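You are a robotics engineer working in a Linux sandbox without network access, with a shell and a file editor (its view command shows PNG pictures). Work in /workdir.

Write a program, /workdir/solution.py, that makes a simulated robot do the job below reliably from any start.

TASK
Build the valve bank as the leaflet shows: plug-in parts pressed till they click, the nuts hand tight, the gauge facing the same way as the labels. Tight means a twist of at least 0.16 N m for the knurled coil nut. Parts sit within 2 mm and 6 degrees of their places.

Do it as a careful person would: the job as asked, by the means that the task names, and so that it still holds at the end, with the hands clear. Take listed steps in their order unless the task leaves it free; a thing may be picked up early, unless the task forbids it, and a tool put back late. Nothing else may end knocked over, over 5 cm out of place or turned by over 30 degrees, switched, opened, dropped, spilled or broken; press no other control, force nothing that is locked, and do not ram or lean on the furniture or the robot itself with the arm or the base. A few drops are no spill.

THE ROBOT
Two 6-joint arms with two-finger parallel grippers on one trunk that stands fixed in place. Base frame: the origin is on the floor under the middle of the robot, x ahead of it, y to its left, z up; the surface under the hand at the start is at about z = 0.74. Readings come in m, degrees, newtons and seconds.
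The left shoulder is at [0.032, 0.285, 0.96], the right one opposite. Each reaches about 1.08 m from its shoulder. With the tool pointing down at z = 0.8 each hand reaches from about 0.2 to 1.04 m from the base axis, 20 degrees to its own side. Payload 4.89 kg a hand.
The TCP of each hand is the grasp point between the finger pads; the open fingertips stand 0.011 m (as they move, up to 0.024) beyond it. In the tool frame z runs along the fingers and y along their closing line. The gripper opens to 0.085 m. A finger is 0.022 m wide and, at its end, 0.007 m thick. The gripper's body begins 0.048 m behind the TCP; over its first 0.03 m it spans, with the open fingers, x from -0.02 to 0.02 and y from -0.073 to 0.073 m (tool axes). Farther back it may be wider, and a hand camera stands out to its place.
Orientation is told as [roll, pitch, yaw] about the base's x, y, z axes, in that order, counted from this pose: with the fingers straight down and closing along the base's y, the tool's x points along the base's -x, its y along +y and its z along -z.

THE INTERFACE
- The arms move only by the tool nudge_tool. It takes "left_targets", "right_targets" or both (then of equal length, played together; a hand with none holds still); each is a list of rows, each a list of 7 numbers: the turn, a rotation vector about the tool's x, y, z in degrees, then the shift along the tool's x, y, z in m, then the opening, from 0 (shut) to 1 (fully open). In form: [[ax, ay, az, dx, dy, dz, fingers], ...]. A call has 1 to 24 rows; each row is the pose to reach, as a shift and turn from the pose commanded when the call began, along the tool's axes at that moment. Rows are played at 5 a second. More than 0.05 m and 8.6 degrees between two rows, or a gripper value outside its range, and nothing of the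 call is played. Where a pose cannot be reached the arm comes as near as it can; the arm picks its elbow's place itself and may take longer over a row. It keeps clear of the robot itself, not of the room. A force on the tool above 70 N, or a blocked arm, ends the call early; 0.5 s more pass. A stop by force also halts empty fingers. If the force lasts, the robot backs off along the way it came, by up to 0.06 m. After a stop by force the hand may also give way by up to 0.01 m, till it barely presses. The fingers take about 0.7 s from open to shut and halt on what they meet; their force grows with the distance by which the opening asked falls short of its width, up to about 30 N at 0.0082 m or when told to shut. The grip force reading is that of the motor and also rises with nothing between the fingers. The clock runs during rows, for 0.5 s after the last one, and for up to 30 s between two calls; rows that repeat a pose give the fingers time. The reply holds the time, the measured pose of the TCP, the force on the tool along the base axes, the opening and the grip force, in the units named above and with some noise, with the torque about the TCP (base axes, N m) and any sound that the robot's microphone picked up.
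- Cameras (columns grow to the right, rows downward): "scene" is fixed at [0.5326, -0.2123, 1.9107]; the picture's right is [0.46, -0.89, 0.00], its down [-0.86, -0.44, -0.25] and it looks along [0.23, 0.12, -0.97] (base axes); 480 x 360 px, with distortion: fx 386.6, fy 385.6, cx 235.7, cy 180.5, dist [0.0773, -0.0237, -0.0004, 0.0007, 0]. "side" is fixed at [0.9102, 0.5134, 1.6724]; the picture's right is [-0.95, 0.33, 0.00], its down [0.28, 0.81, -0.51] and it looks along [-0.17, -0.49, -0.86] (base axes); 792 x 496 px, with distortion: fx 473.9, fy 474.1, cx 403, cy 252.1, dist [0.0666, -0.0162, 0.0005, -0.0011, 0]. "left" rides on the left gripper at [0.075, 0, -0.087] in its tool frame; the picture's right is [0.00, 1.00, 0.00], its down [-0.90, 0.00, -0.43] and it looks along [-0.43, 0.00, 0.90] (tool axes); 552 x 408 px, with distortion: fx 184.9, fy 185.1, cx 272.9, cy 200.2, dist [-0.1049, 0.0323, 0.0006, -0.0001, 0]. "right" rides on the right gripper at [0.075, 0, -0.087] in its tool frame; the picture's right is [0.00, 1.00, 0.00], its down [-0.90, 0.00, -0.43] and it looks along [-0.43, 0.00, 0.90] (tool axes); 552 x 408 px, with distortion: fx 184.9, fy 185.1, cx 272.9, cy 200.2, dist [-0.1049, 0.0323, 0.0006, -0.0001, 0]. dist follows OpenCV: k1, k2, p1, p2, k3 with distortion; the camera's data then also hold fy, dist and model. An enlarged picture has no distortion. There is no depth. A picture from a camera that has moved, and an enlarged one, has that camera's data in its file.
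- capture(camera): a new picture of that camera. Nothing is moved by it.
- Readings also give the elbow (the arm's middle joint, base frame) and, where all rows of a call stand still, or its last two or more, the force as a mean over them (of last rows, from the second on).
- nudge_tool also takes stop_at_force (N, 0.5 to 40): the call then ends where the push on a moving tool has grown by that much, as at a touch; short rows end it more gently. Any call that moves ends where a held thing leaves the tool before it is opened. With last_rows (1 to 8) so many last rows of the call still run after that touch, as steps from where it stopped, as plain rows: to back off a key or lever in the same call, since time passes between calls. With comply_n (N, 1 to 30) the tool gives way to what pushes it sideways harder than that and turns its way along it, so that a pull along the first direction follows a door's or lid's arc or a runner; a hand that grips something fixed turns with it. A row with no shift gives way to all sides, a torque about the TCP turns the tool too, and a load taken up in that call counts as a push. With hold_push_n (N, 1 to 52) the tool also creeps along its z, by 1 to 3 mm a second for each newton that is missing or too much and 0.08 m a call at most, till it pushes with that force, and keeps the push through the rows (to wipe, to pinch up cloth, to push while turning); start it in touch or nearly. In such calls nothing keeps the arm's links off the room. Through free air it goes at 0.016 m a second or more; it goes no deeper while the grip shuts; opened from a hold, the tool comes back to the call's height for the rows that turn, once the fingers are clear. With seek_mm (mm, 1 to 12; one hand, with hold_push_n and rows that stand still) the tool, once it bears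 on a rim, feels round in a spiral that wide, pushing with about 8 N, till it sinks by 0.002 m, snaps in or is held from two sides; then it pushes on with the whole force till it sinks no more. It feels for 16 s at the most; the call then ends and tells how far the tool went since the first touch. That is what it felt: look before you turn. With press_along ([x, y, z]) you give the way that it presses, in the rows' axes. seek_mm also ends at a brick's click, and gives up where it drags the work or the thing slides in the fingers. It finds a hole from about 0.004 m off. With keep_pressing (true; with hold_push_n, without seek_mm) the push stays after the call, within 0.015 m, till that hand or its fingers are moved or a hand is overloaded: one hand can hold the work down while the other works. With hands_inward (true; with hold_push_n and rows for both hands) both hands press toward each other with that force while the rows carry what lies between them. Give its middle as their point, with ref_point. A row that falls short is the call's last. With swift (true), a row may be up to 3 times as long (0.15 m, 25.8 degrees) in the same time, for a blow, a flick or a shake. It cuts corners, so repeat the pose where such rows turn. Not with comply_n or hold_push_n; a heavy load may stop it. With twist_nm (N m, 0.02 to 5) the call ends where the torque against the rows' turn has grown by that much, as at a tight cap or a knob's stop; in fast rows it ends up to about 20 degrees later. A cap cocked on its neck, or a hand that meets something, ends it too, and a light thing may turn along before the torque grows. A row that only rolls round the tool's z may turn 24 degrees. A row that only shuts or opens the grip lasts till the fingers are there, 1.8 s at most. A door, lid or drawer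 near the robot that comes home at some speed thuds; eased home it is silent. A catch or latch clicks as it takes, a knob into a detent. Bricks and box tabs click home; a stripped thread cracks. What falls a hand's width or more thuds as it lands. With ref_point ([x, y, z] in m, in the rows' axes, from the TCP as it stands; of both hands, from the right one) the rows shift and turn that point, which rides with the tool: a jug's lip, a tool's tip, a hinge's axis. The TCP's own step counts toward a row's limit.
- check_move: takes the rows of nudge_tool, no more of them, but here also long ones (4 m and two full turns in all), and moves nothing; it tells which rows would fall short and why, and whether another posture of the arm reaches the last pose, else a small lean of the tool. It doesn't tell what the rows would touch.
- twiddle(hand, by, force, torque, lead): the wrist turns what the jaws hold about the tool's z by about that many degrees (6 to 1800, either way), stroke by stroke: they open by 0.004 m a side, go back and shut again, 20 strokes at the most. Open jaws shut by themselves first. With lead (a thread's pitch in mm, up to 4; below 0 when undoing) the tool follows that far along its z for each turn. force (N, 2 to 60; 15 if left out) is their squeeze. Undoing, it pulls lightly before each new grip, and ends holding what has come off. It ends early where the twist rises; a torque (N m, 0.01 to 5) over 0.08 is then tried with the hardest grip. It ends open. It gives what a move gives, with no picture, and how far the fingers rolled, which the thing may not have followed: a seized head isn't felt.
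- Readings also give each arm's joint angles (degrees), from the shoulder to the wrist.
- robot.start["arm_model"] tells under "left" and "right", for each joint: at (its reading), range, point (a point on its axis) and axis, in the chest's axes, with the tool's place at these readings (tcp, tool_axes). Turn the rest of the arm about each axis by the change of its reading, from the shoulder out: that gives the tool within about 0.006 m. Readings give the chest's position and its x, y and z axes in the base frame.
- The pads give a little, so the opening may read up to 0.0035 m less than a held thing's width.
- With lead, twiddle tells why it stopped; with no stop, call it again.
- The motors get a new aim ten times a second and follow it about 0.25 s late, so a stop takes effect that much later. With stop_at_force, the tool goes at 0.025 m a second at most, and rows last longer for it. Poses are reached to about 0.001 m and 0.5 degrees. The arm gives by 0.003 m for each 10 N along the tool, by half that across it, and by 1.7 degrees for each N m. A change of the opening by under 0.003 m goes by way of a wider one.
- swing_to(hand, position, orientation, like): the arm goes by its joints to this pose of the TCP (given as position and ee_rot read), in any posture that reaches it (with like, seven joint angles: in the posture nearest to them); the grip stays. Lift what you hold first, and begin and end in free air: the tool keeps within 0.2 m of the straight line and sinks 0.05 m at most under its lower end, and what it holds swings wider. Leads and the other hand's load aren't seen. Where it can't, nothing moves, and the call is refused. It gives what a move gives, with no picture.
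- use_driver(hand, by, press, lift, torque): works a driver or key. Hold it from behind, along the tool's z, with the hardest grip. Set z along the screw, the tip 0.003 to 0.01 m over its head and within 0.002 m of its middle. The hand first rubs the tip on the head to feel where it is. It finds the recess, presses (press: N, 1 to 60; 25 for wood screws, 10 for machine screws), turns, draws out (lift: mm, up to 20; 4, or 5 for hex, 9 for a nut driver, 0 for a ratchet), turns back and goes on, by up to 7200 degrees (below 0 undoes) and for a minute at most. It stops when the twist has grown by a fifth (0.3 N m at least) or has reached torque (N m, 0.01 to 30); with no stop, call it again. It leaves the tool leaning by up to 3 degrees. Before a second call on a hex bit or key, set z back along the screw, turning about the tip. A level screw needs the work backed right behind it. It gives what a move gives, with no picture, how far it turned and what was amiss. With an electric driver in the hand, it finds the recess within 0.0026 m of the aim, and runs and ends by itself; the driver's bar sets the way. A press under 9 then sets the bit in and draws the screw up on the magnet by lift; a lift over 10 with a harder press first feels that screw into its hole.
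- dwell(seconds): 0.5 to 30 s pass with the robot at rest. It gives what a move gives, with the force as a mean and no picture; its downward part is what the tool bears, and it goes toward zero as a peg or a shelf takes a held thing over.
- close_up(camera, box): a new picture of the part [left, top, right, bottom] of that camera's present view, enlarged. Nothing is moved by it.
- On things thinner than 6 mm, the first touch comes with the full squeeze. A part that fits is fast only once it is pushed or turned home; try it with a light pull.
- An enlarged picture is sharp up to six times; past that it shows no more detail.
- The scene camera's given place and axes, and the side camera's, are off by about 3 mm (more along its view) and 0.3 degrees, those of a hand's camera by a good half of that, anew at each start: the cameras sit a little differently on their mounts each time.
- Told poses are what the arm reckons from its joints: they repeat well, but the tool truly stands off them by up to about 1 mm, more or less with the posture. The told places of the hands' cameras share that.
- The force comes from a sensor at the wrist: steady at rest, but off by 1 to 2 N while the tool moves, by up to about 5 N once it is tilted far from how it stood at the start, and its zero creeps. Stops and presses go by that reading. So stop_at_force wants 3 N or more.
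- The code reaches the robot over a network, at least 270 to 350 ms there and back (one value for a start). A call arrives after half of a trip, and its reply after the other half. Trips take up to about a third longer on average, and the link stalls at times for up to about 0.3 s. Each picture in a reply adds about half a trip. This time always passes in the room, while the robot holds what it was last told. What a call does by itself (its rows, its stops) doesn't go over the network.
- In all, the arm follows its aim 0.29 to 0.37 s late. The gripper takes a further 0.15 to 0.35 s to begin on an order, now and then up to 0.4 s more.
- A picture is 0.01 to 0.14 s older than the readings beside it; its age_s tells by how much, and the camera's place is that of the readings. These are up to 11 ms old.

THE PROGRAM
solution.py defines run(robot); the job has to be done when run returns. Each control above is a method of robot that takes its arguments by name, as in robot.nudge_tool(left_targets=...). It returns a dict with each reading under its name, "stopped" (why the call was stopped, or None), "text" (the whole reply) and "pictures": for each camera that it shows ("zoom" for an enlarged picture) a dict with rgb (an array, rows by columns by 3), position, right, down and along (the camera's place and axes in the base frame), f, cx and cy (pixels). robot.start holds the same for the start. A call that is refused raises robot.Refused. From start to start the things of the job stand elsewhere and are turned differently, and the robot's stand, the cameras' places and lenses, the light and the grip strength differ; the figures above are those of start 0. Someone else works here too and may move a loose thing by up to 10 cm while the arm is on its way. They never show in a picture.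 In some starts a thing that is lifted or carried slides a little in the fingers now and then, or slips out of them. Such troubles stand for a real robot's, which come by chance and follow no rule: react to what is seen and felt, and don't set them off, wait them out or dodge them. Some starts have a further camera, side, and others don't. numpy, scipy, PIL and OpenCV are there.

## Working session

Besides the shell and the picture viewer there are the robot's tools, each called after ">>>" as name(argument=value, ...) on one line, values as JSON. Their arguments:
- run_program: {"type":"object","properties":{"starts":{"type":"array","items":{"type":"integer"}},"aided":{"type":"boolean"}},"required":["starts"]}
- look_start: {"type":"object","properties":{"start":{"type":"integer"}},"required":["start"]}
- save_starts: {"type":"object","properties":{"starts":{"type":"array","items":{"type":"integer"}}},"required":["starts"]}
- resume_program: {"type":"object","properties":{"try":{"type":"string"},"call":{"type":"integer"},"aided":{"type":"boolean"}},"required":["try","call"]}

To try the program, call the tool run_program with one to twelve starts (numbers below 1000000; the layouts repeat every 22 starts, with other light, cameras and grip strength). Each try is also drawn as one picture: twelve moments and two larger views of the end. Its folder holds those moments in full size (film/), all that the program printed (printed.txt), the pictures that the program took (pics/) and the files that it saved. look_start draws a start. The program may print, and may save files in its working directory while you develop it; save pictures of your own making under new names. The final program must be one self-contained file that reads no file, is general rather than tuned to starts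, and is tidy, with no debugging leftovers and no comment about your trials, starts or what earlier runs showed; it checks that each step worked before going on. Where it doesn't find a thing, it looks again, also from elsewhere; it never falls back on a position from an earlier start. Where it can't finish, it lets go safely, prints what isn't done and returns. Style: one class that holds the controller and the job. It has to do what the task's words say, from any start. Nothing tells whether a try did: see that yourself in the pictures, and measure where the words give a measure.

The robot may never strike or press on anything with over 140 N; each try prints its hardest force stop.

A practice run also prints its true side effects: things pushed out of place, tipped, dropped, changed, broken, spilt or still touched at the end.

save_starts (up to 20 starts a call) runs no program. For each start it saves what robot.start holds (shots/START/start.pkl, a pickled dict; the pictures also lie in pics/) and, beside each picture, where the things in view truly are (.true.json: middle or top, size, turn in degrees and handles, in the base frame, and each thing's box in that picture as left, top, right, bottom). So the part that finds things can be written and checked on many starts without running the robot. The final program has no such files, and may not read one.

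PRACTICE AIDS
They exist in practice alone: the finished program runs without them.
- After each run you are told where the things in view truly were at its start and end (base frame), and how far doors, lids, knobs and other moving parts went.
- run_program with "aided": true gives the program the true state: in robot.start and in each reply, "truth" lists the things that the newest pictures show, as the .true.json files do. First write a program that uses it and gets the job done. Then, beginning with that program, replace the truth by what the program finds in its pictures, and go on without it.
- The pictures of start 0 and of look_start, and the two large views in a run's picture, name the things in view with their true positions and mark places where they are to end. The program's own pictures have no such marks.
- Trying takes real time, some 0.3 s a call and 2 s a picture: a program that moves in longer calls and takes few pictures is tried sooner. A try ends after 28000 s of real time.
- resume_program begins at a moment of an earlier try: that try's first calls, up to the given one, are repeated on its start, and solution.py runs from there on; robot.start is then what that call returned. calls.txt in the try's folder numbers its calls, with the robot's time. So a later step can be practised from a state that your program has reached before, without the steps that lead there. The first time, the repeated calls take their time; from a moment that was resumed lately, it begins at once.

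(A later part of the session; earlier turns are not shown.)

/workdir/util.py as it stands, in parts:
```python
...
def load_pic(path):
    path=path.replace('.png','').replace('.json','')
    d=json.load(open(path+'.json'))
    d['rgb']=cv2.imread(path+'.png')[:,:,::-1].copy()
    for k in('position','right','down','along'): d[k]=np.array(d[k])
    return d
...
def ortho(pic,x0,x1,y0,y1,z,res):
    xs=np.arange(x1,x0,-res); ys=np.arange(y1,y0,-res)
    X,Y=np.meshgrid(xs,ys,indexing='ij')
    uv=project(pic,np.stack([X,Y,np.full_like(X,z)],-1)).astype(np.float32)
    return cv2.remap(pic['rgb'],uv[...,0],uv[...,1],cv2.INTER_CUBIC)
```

```bash
cd /workdir; head -60 runs/004_start21/printed.txt; cat > mont.py <<'E'
import cv2,glob,numpy as np,sys
def mont(fs,out,cols=3,w=640):
    ims=[]
    for f in fs:
        im=cv2.imread(f); im=cv2.resize(im,(w,int(w*408/552)),interpolation=cv2.INTER_CUBIC)
        cv2.putText(im,f.split('/')[-1][:-4],(5,20),0,0.6,(0,255,255),2); ims.append(im)
    while len(ims)%cols: ims.append(ims[0]*0)
    cv2.imwrite(out,np.vstack([np.hstack(ims[i:i+cols]) for i in range(0,len(ims),cols)]))
if __name__=='__main__':
    d=sys.argv[1]; a=int(sys.argv[2]); b=int(sys.argv[3])
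    fs=sorted(glob.glob(f'/workdir/runs/{d}*/pics/*.png'))
    fs=[f for f in fs if a<=int(f.split('/')[-1].split('_')[0])<=b]
    cols=int(sys.argv[4]) if len(sys.argv)>4 else 3
    mont(fs,sys.argv[5] if len(sys.argv)>5 else '/workdir/v.png',cols,1920//cols)
E
ls runs/004_start21/pics | tr '\n' ' '; python3 mont.py 004 1 9 3 v.png;  python3 mont.py 004 10 18 3 v2.png;  python3 mont.py 004 19 27 3 v3.png
```

```text
right t 2.2 real 1.3 pos [ 0.6993 -0.1993  0.9504] err [-0.7  0.7  0.4] [-0.1  0.2  0. ] F [-0.6, 0.1, 0.7] T [0.0, -0.08, 0.0] gap 0.0851 0.0 None [] 
time: 2.2
left_position: [0.7016, 0.2894, 1.0163]
left_ee_rot: [0.0, -0.1, -0.1]
left_wrist_force: [-0.3, -0.6, 0.6]
left_ft_torque: [0.09, -0.04, -0.01]
left_finger_gap: 0.0851
left_gripper_force: 0.0
left_joint angles: [-0.3, 22.2, 0.0, 81.9, 104.2, 90.0, -0.4]
left_elbow: [0.221, 0.414, 1.353]
right_position: [0.6993, -0.1993, 0.9504]
right_ee_rot: [-0.1, 0.2, 0.0]
right_wrist_force: [-0.6, 0.1, 0.7]
right_ft_torque: [0.0, -0.08, 0.0]
right_finger_gap: 0.0851
right_gripper_force: 0.0
right_joint angles: [7.6, 27.9, 0.0, 83.5, 111.2, 90.1, 7.6]
right_elbow: [0.256, -0.3869, 1.336]
right joints allow a turn about the tool's z of: [160.0, -180.0]
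chest position: [-0.0001, -0.0001, 0.9599]
chest axes: [[1.0, 0.0001, 0.0003], [-0.0001, 1.0, 0.0], [-0.0003, 0.0, 1.0]]
dict_keys(['stopped', 'text', 'time', 'left_position', 'left_ee_rot', 'left_wrist_force', 'left_ft_torque', 'left_finger_gap', 'left_gripper_force', 'left_joint angles', 'left_elbow', 'right_position', 'right_ee_rot', 'right_wrist_force', 'right_ft_torque', 'right_finger_gap', 'right_gripper_force', 'right_joint angles', 'right_elbow', "right joints allow a turn about the tool's z of", 'chest position', 'chest axes', 'pictures'])
taken
dict_keys(['stopped', 'text', 'taken', 'pictures'])
right t 5.3 real 1.5 pos [ 0.8751 -0.0396  0.8687] err [0.1 0.4 0.5] [-0.1   0.1  -0.12] F [0.4, 0.3, -0.5] T [0.0, 0.04, 0.0] gap 0.0851 0.0 None [] 
zoom 2.84 times; it has an f, cx and cy of its own real 1.3
right t 7.6 real 0.9 pos [ 0.8376 -0.0395  0.8639] err [-0.1  0.5  0.5] [ 0.17 -0.   -0.1 ] F [0.6, 1.6, -1.5] T [-0.1, -0.04, -0.09] gap 0.0851 0.0 None [] 
zoom 2.84 times; it has an f, cx and cy of its own real 1.1
right t 10.8 real 1.5 pos [ 0.8886 -0.1788  0.8854] err [0.  1.2 0.4] [-0.1 -0.1 -0. ] F [0.2, -0.5, -0.7] T [0.08, 0.03, 0.0] gap 0.0851 0.1 None [] 
zoom 1.83 times; it has an f, cx and cy of its own real 1.5
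right t 13.5 real 1.2 pos [ 0.8938 -0.2995  0.866 ] err [0.1 0.5 0.3] [-0.1 -0.1 -0.1] F [0.1, -0.2, -0.5] T [0.01, 0.02, 0.0] gap 0.0851 0.0 None [] 
zoom 2.84 times; it has an f, cx and cy of its own real 1.0
right t 17.6 real 1.9 pos [ 0.8823 -0.2793  0.8653] err [ 0.4  0.1 -0.4] [ 0.04 -0.14 -0.1 ] F [0.0, -0.3, -0.7] T [0.06, 0.01, 0.0] gap 0.0851 0.1 None [] 
zoom 2.84 times; it has an f, cx and cy of its own real 1.4
right t 21.0 real 1.6 pos [ 0.7028 -0.2196  0.8436] err [-0.1  0.4 -0.8] [-0.2  0.1  0. ] F [0.1, 0.4, -0.6] T [-0.04, 0.02, 0.02] gap 0.0851 0.0 None [] 
zoom 3.86 times; it has an f, cx and cy of its own real 1.1
right t 23.6 real 1.1 pos [ 0.6322 -0.2203  0.8587] err [-0.6 -0.3  0.5] [-0.08 -0.1   0.24] F [1.7, 2.0, -1.2] T [-0.12, 0.08, -0.14] gap 0.0851 0.0 None [] 
zoom 3.86 times; it has an f, cx and cy of its own real 1.4
right t 27.1 real 1.8 pos [ 0.6666 -0.2608  0.8588] err [-0.3 -0.3  0.6] [ 0.1  -0.02 -0.1 ] F [0.3, -0.5, 1.7] T [-0.07, 0.08, 0.05] gap 0.0851 0.0 None [] 
zoom 3.86 times; it has an f, cx and cy of its own real 1.1
right t 31.1 real 1.9 pos [0.6768 0.0019 0.8347] err [-0.7 -0.1 -0.3] [-0.39  0.1  -0.23] F [-0.1, -0.3, -0.1] T [0.02, -0.02, -0.01] gap 0.0851 0.1 None [] 
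zoom 5.88 times; it has an f, cx and cy of its own real 1.3
right t 33.9 real 1.3 pos [0.6083 0.0018 0.8425] err [ 0.2 -0.2  0.2] [ 0.08  0.1  -0.04] F [1.6, 1.8, -1.8] T [-0.12, 0.04, -0.15] gap 0.0851 0.0 None [] 
zoom 5.88 times; it has an f, cx and cy of its own real 1.0
right t 36.6 real 1.2 pos [ 0.7706 -0.0017  0.8262] err [-0.9  0.3  0.2] [ 0.3  -0.1   0.25] F [-0.2, -0.1, -0.2] T [0.0, -0.02, -0.01] gap 0.0851 0.0 None [] 
zoom 5.88 times; it has an f, cx and cy of its own real 1.3
right t 39.5 real 1.3 pos [ 0.7016 -0.0031  0.8335] err [-0.5 -1.1  0.2] [ 0.08 -0.2   0.16] F [0.9, 2.2, -1.4] T [-0.14, -0.01, -0.16] gap 0.0851 0.0 None [] 
zoom 5.88 times; it has an f, cx and cy of its own real 1.0
right t 42.5 real 1.5 pos [ 0.9467 -0.1094  0.8739] err [-0.1  0.6  0.7] [-0.08 -0.    0.14] F [1.4, 1.9, -0.8] T [-0.11, 0.08, -0.13] gap 0.0851 0.1 None [] 
zoom 3.86 times; it has an f, cx and cy of its own real 1.9
right t 45.9 real 1.6 pos [ 0.9598 -0.2322  0.8587] err [0.6 0.8 0.3] [-0.   0.1  0.2] F [0.2, 0.4, -1.1] T [0.01, -0.02, 0.0] gap 0.0851 0.0 None [] 
zoom 3.86 times; it has an f, cx and cy of its own real 1.2
right t 48.1 real 1.0 pos [ 0.9071 -0.2324  0.8593] err [0.2 0.6 0.6] [ 0.  -0.2  0.2] F [1.6, 2.0, -2.0] T [-0.1, -0.01, -0.18] gap 0.0851 0.0 None [] 
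zoom 3.86 times; it has an f, cx and cy of its own real 1.3
right t 51.2 real 1.5 pos [ 0.9803 -0.496   0.856 ] err [0.1 1.  0.6] [ 0.09 -0.2   0.23] F [1.1, 1.0, -0.6] T [-0.07, 0.12, -0.04] gap 0.0851 0.3 None [] 
zoom 3.86 times; it has an f, cx and cy of its own real 0.9
right t 54.2 real 1.5 pos [ 0.7198 -0.5023  0.8382] err [0.3 0.7 0.2] [0.2  0.   0.07] F [-0.7, -1.0, 0.1] T [0.12, -0.09, -0.04] gap 0.0851 0.1 None [] 
zoom 5.88 times; it has an f, cx and cy of its own real 1.4
right t 57.4 real 1.6 pos [ 0.6269 -0.502   0.8547] err [0.7 1.  0.5] [-0.08  0.   -0.06] F [0.7, 2.3, -1.8] T [-0.13, -0.08, -0.18] gap 0.0851 0.1 None [] 
zoom 5.88 times; it has an f, cx and cy of its own real 1.0
000_left.json 000_left.png 000_right.json 000_right.png 000_scene.json 000_scene.png 000_side.json 000_side.png 002_right.json 002_right.png 005_zoom.json 005_zoom.png 007_zoom.json 007_zoom.png 010_zoom.json 010_zoom.png 012_zoom.json 012_zoom.png 015_zoom.json 015_zoom.png 017_zoom.json 017_zoom.png 020_zoom.json 020_zoom.png 022_zoom.json 022_zoom.png 025_zoom.json 025_zoom.png 027_zoom.json 027_zoom.png 030_zoom.json 030_zoom.png 032_zoom.json 032_zoom.png 035_zoom.json 035_zoom.png 037_zoom.json 037_zoom.png 040_zoom.json 040_zoom.png 042_zoom.json 042_zoom.png 045_zoom.json 045_zoom.png 047_zoom.json 047_zoom.png 050_zoom.json 050_zoom.png 052_zoom.json 052_zoom.png 055_zoom.json 055_zoom.png 058_zoom.json 058_zoom.png 061_zoom.json 061_zoom.png 064_zoom.json 064_zoom.png 
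```

View /workdir/v.png

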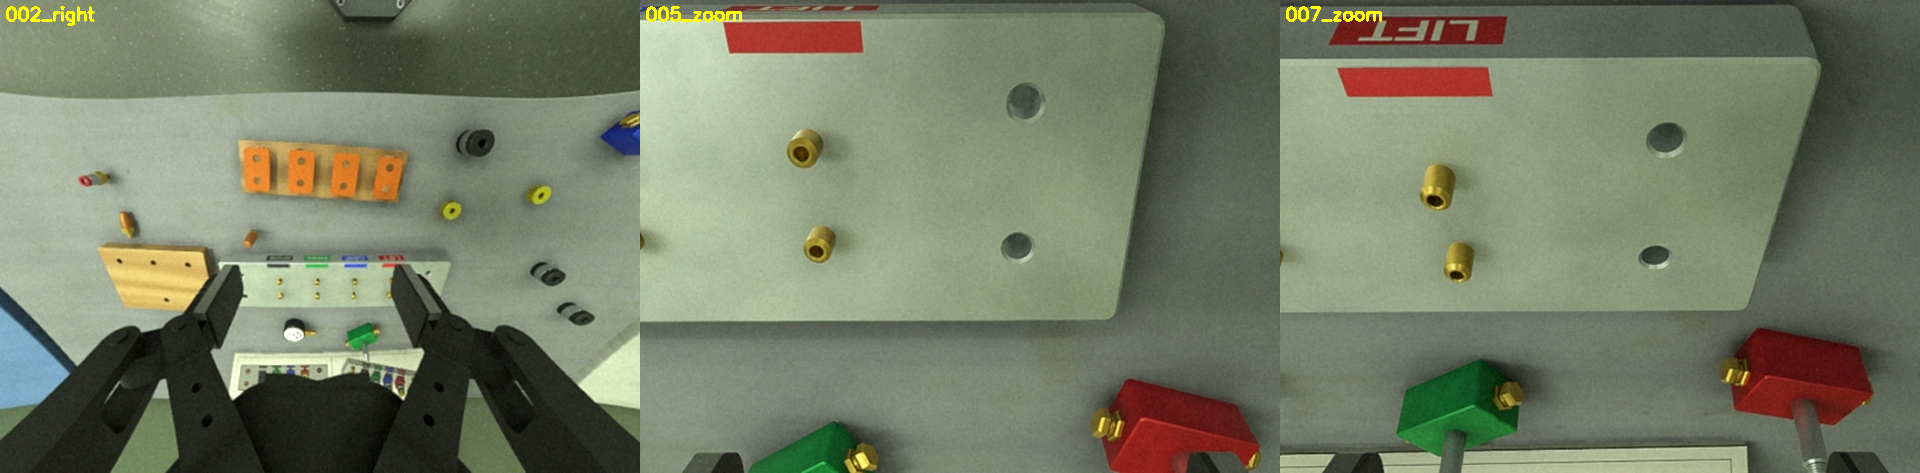

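View /workdir/v2.png

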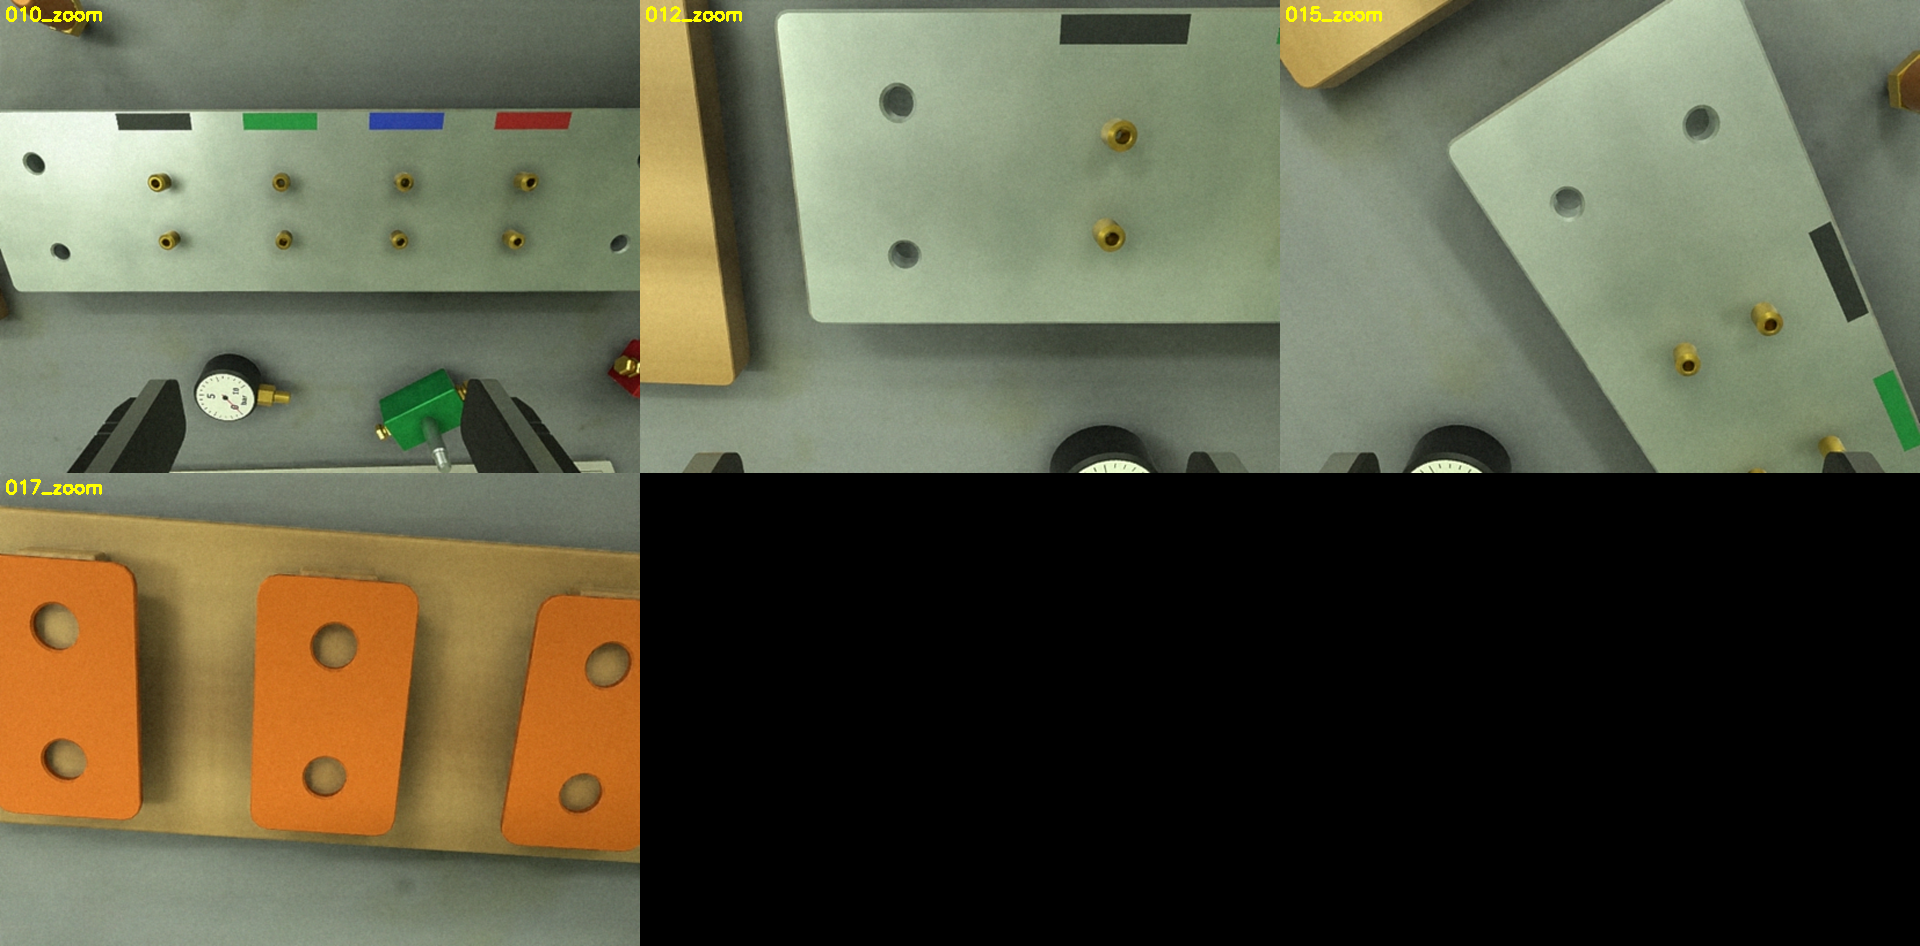

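View /workdir/v3.png

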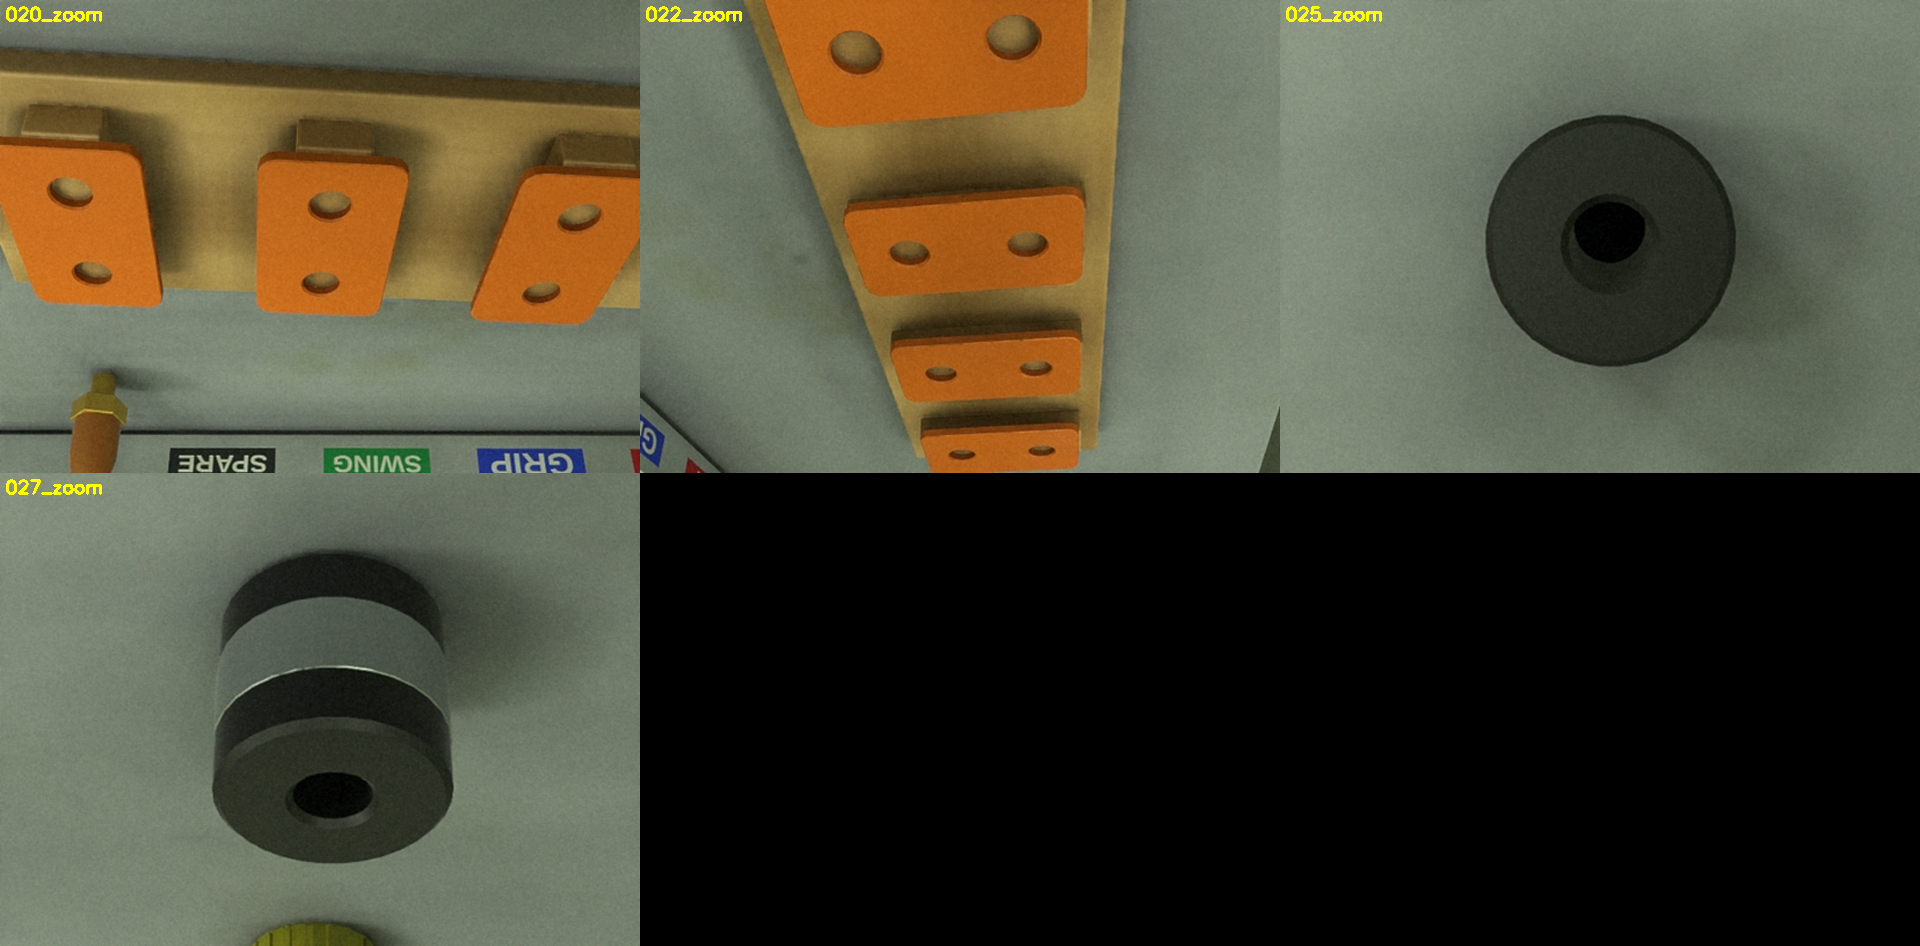

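```bash
cd /workdir; python3 mont.py 004 28 48 3 v.png;  python3 mont.py 004 49 70 3 v2.png; cat runs/004_start21/pics/025_zoom.json
```

```text
{"position": [0.6186, 0.0037, 0.9345], "right": [0.0014, 1.0, -0.0044], "down": [0.9638, -0.0002, 0.2666], "along": [0.2666, -0.0046, -0.9638], "f": 1087.4, "cx": 275.3, "cy": 410.5, "age_s": 0.051}
```

View /workdir/v.png

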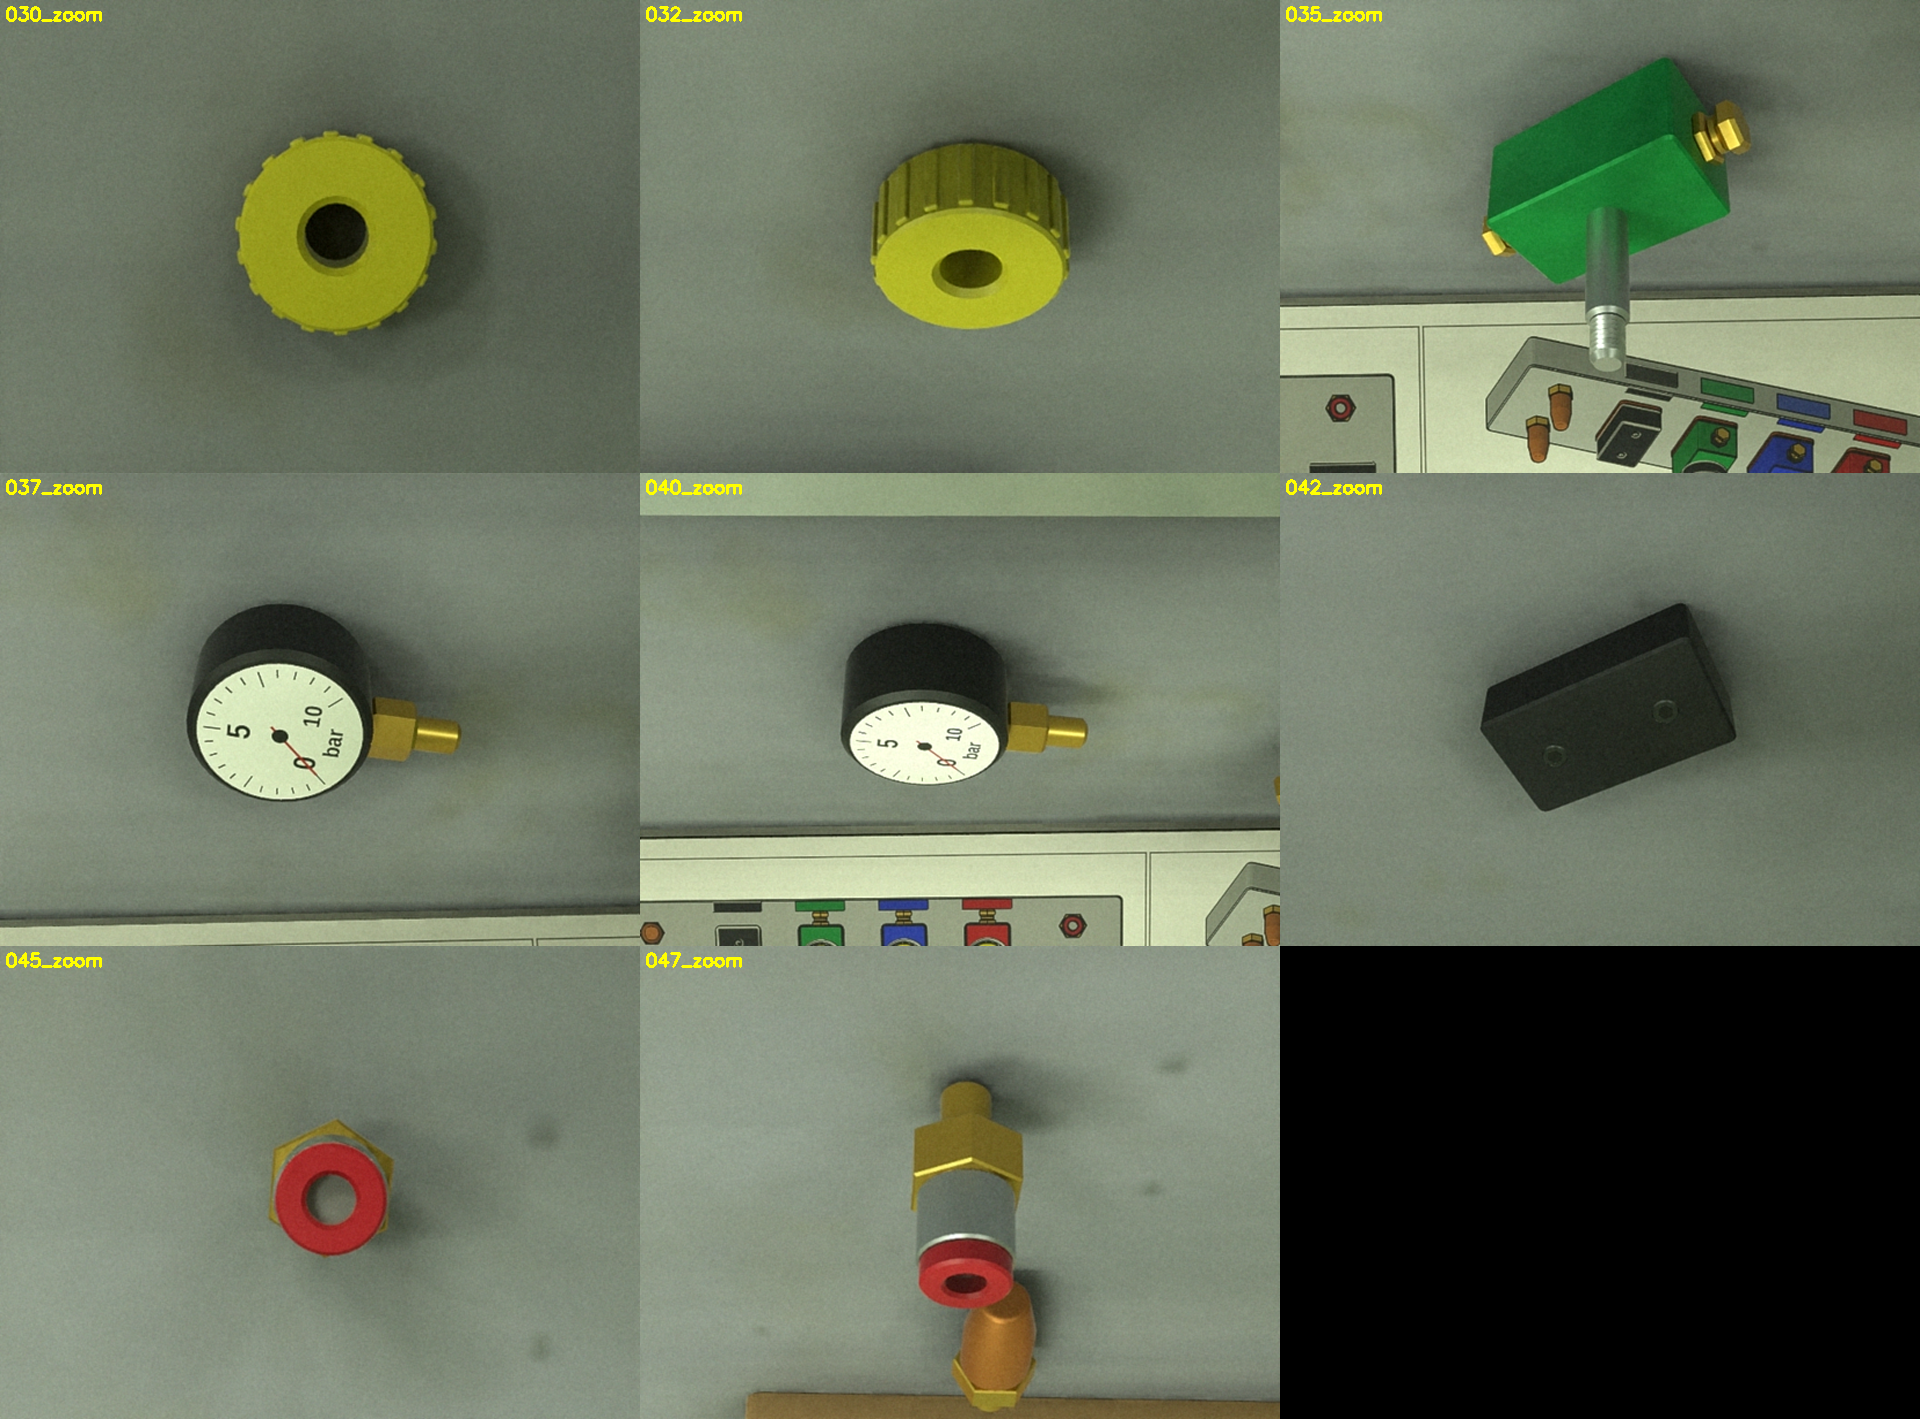

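View /workdir/v2.png

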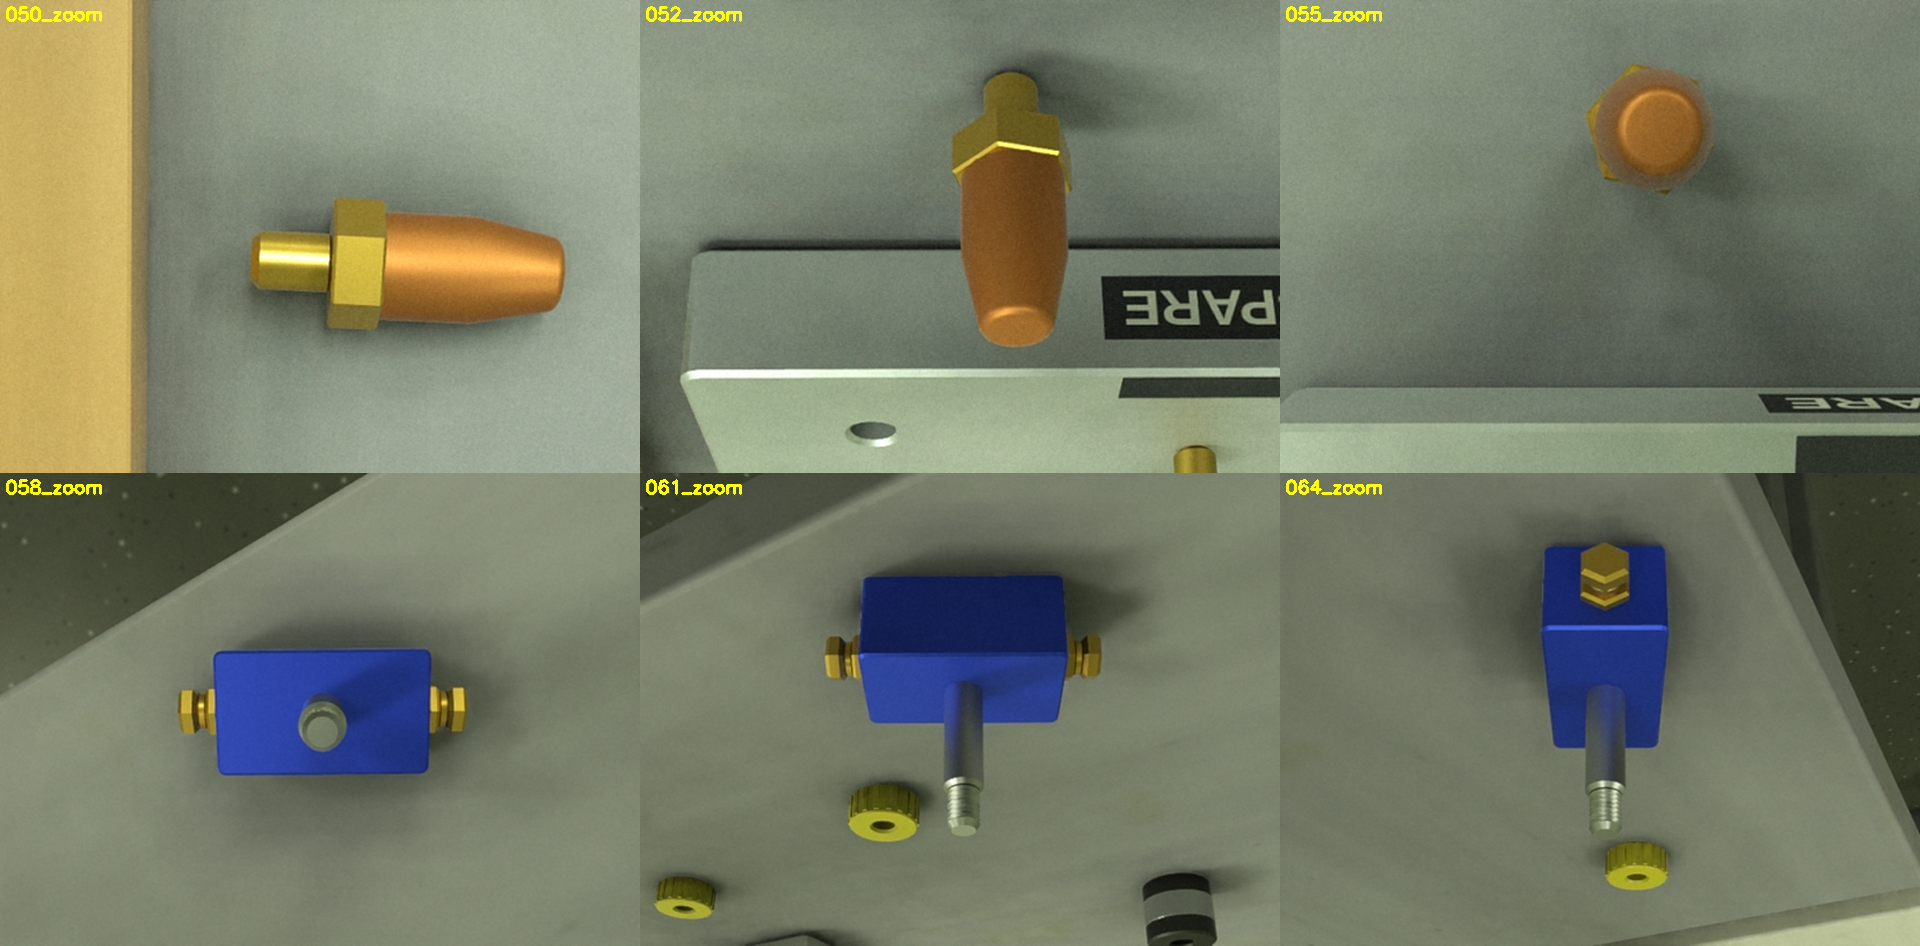

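View /workdir/runs/004_start21/film.png

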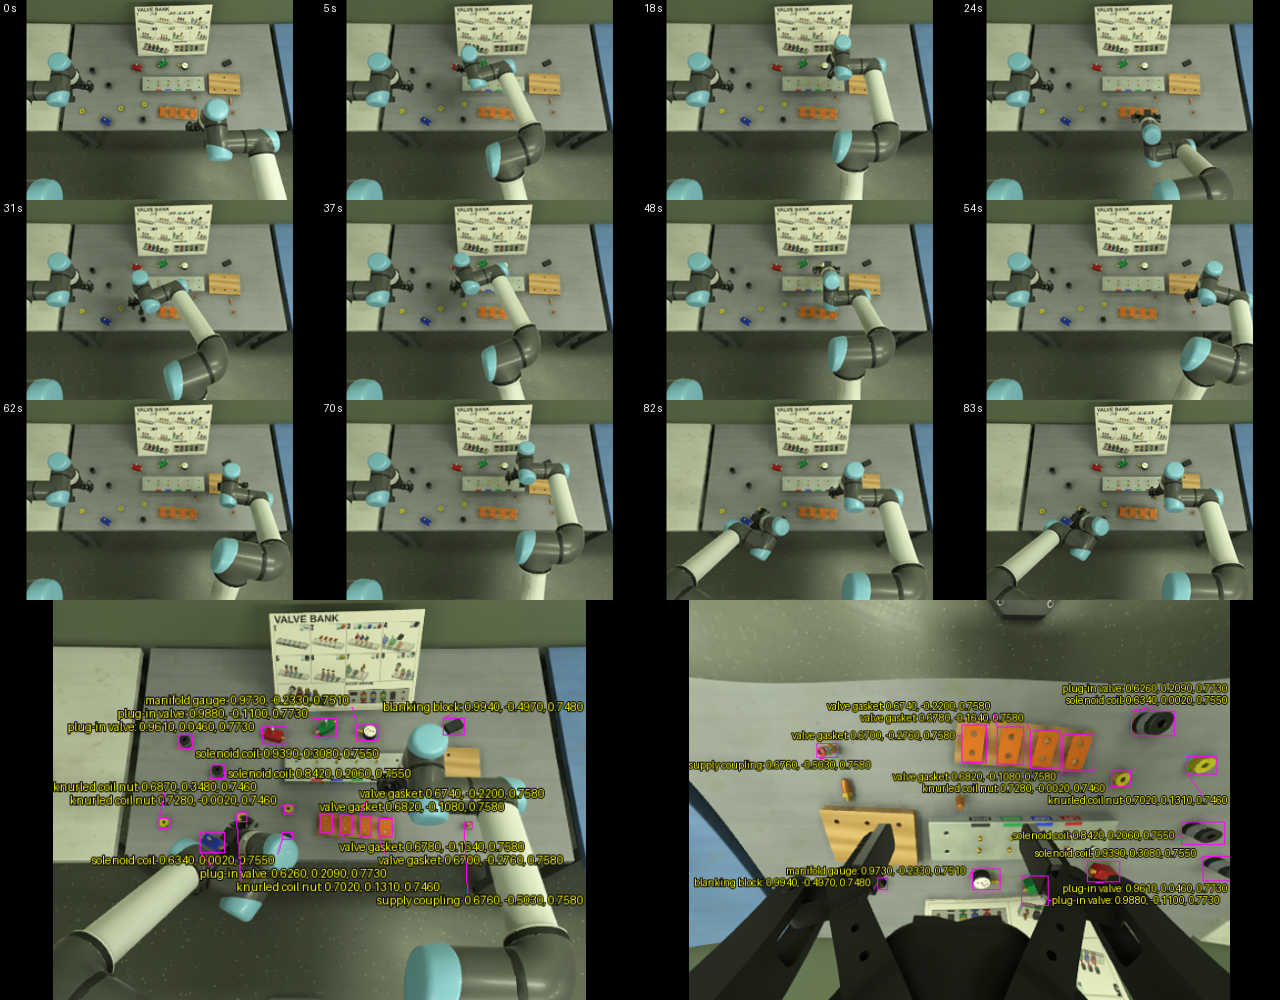

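```bash
cd /workdir; cat > grid.py <<'E'
from util import *
import sys
def g(path,cx,cy,z,half,res=None,step=0.01):
    pic=load_pic(path); res=res or half*2/900
    im=ortho(pic,cx-half,cx+half,cy-half,cy+half,z,res)[:,:,::-1].copy()
    for x in np.arange(np.ceil((cx-half)/step)*step,cx+half,step):
        r=int(round((cx+half-x)/res)); cv2.line(im,(0,r),(im.shape[1],r),(0,255,255),1); cv2.putText(im,'%.0f'%(x*1000),(2,r-2),0,0.4,(255,255,255),1)
    for y in np.arange(np.ceil((cy-half)/step)*step,cy+half,step):
        c=int(round((cy+half-y)/res)); cv2.line(im,(c,0),(c,im.shape[0]),(0,255,255),1); cv2.putText(im,'%.0f'%(y*1000),(c+2,12),0,0.4,(255,255,255),1)
    return im[:900,:900]
if __name__=='__main__':
    d='runs/004_start21/pics/'
    cv2.imwrite('v.png',np.vstack([np.hstack([g(d+'005_zoom',0.87,-0.05,0.765,0.07),g(d+'012_zoom',0.87,-0.3,0.765,0.07)]),np.hstack([g(d+'007_zoom',0.87,-0.05,0.765,0.07),g(d+'015_zoom',0.87,-0.3,0.765,0.07)])]))
E
python3 grid.py
```

```text
(no output)
```

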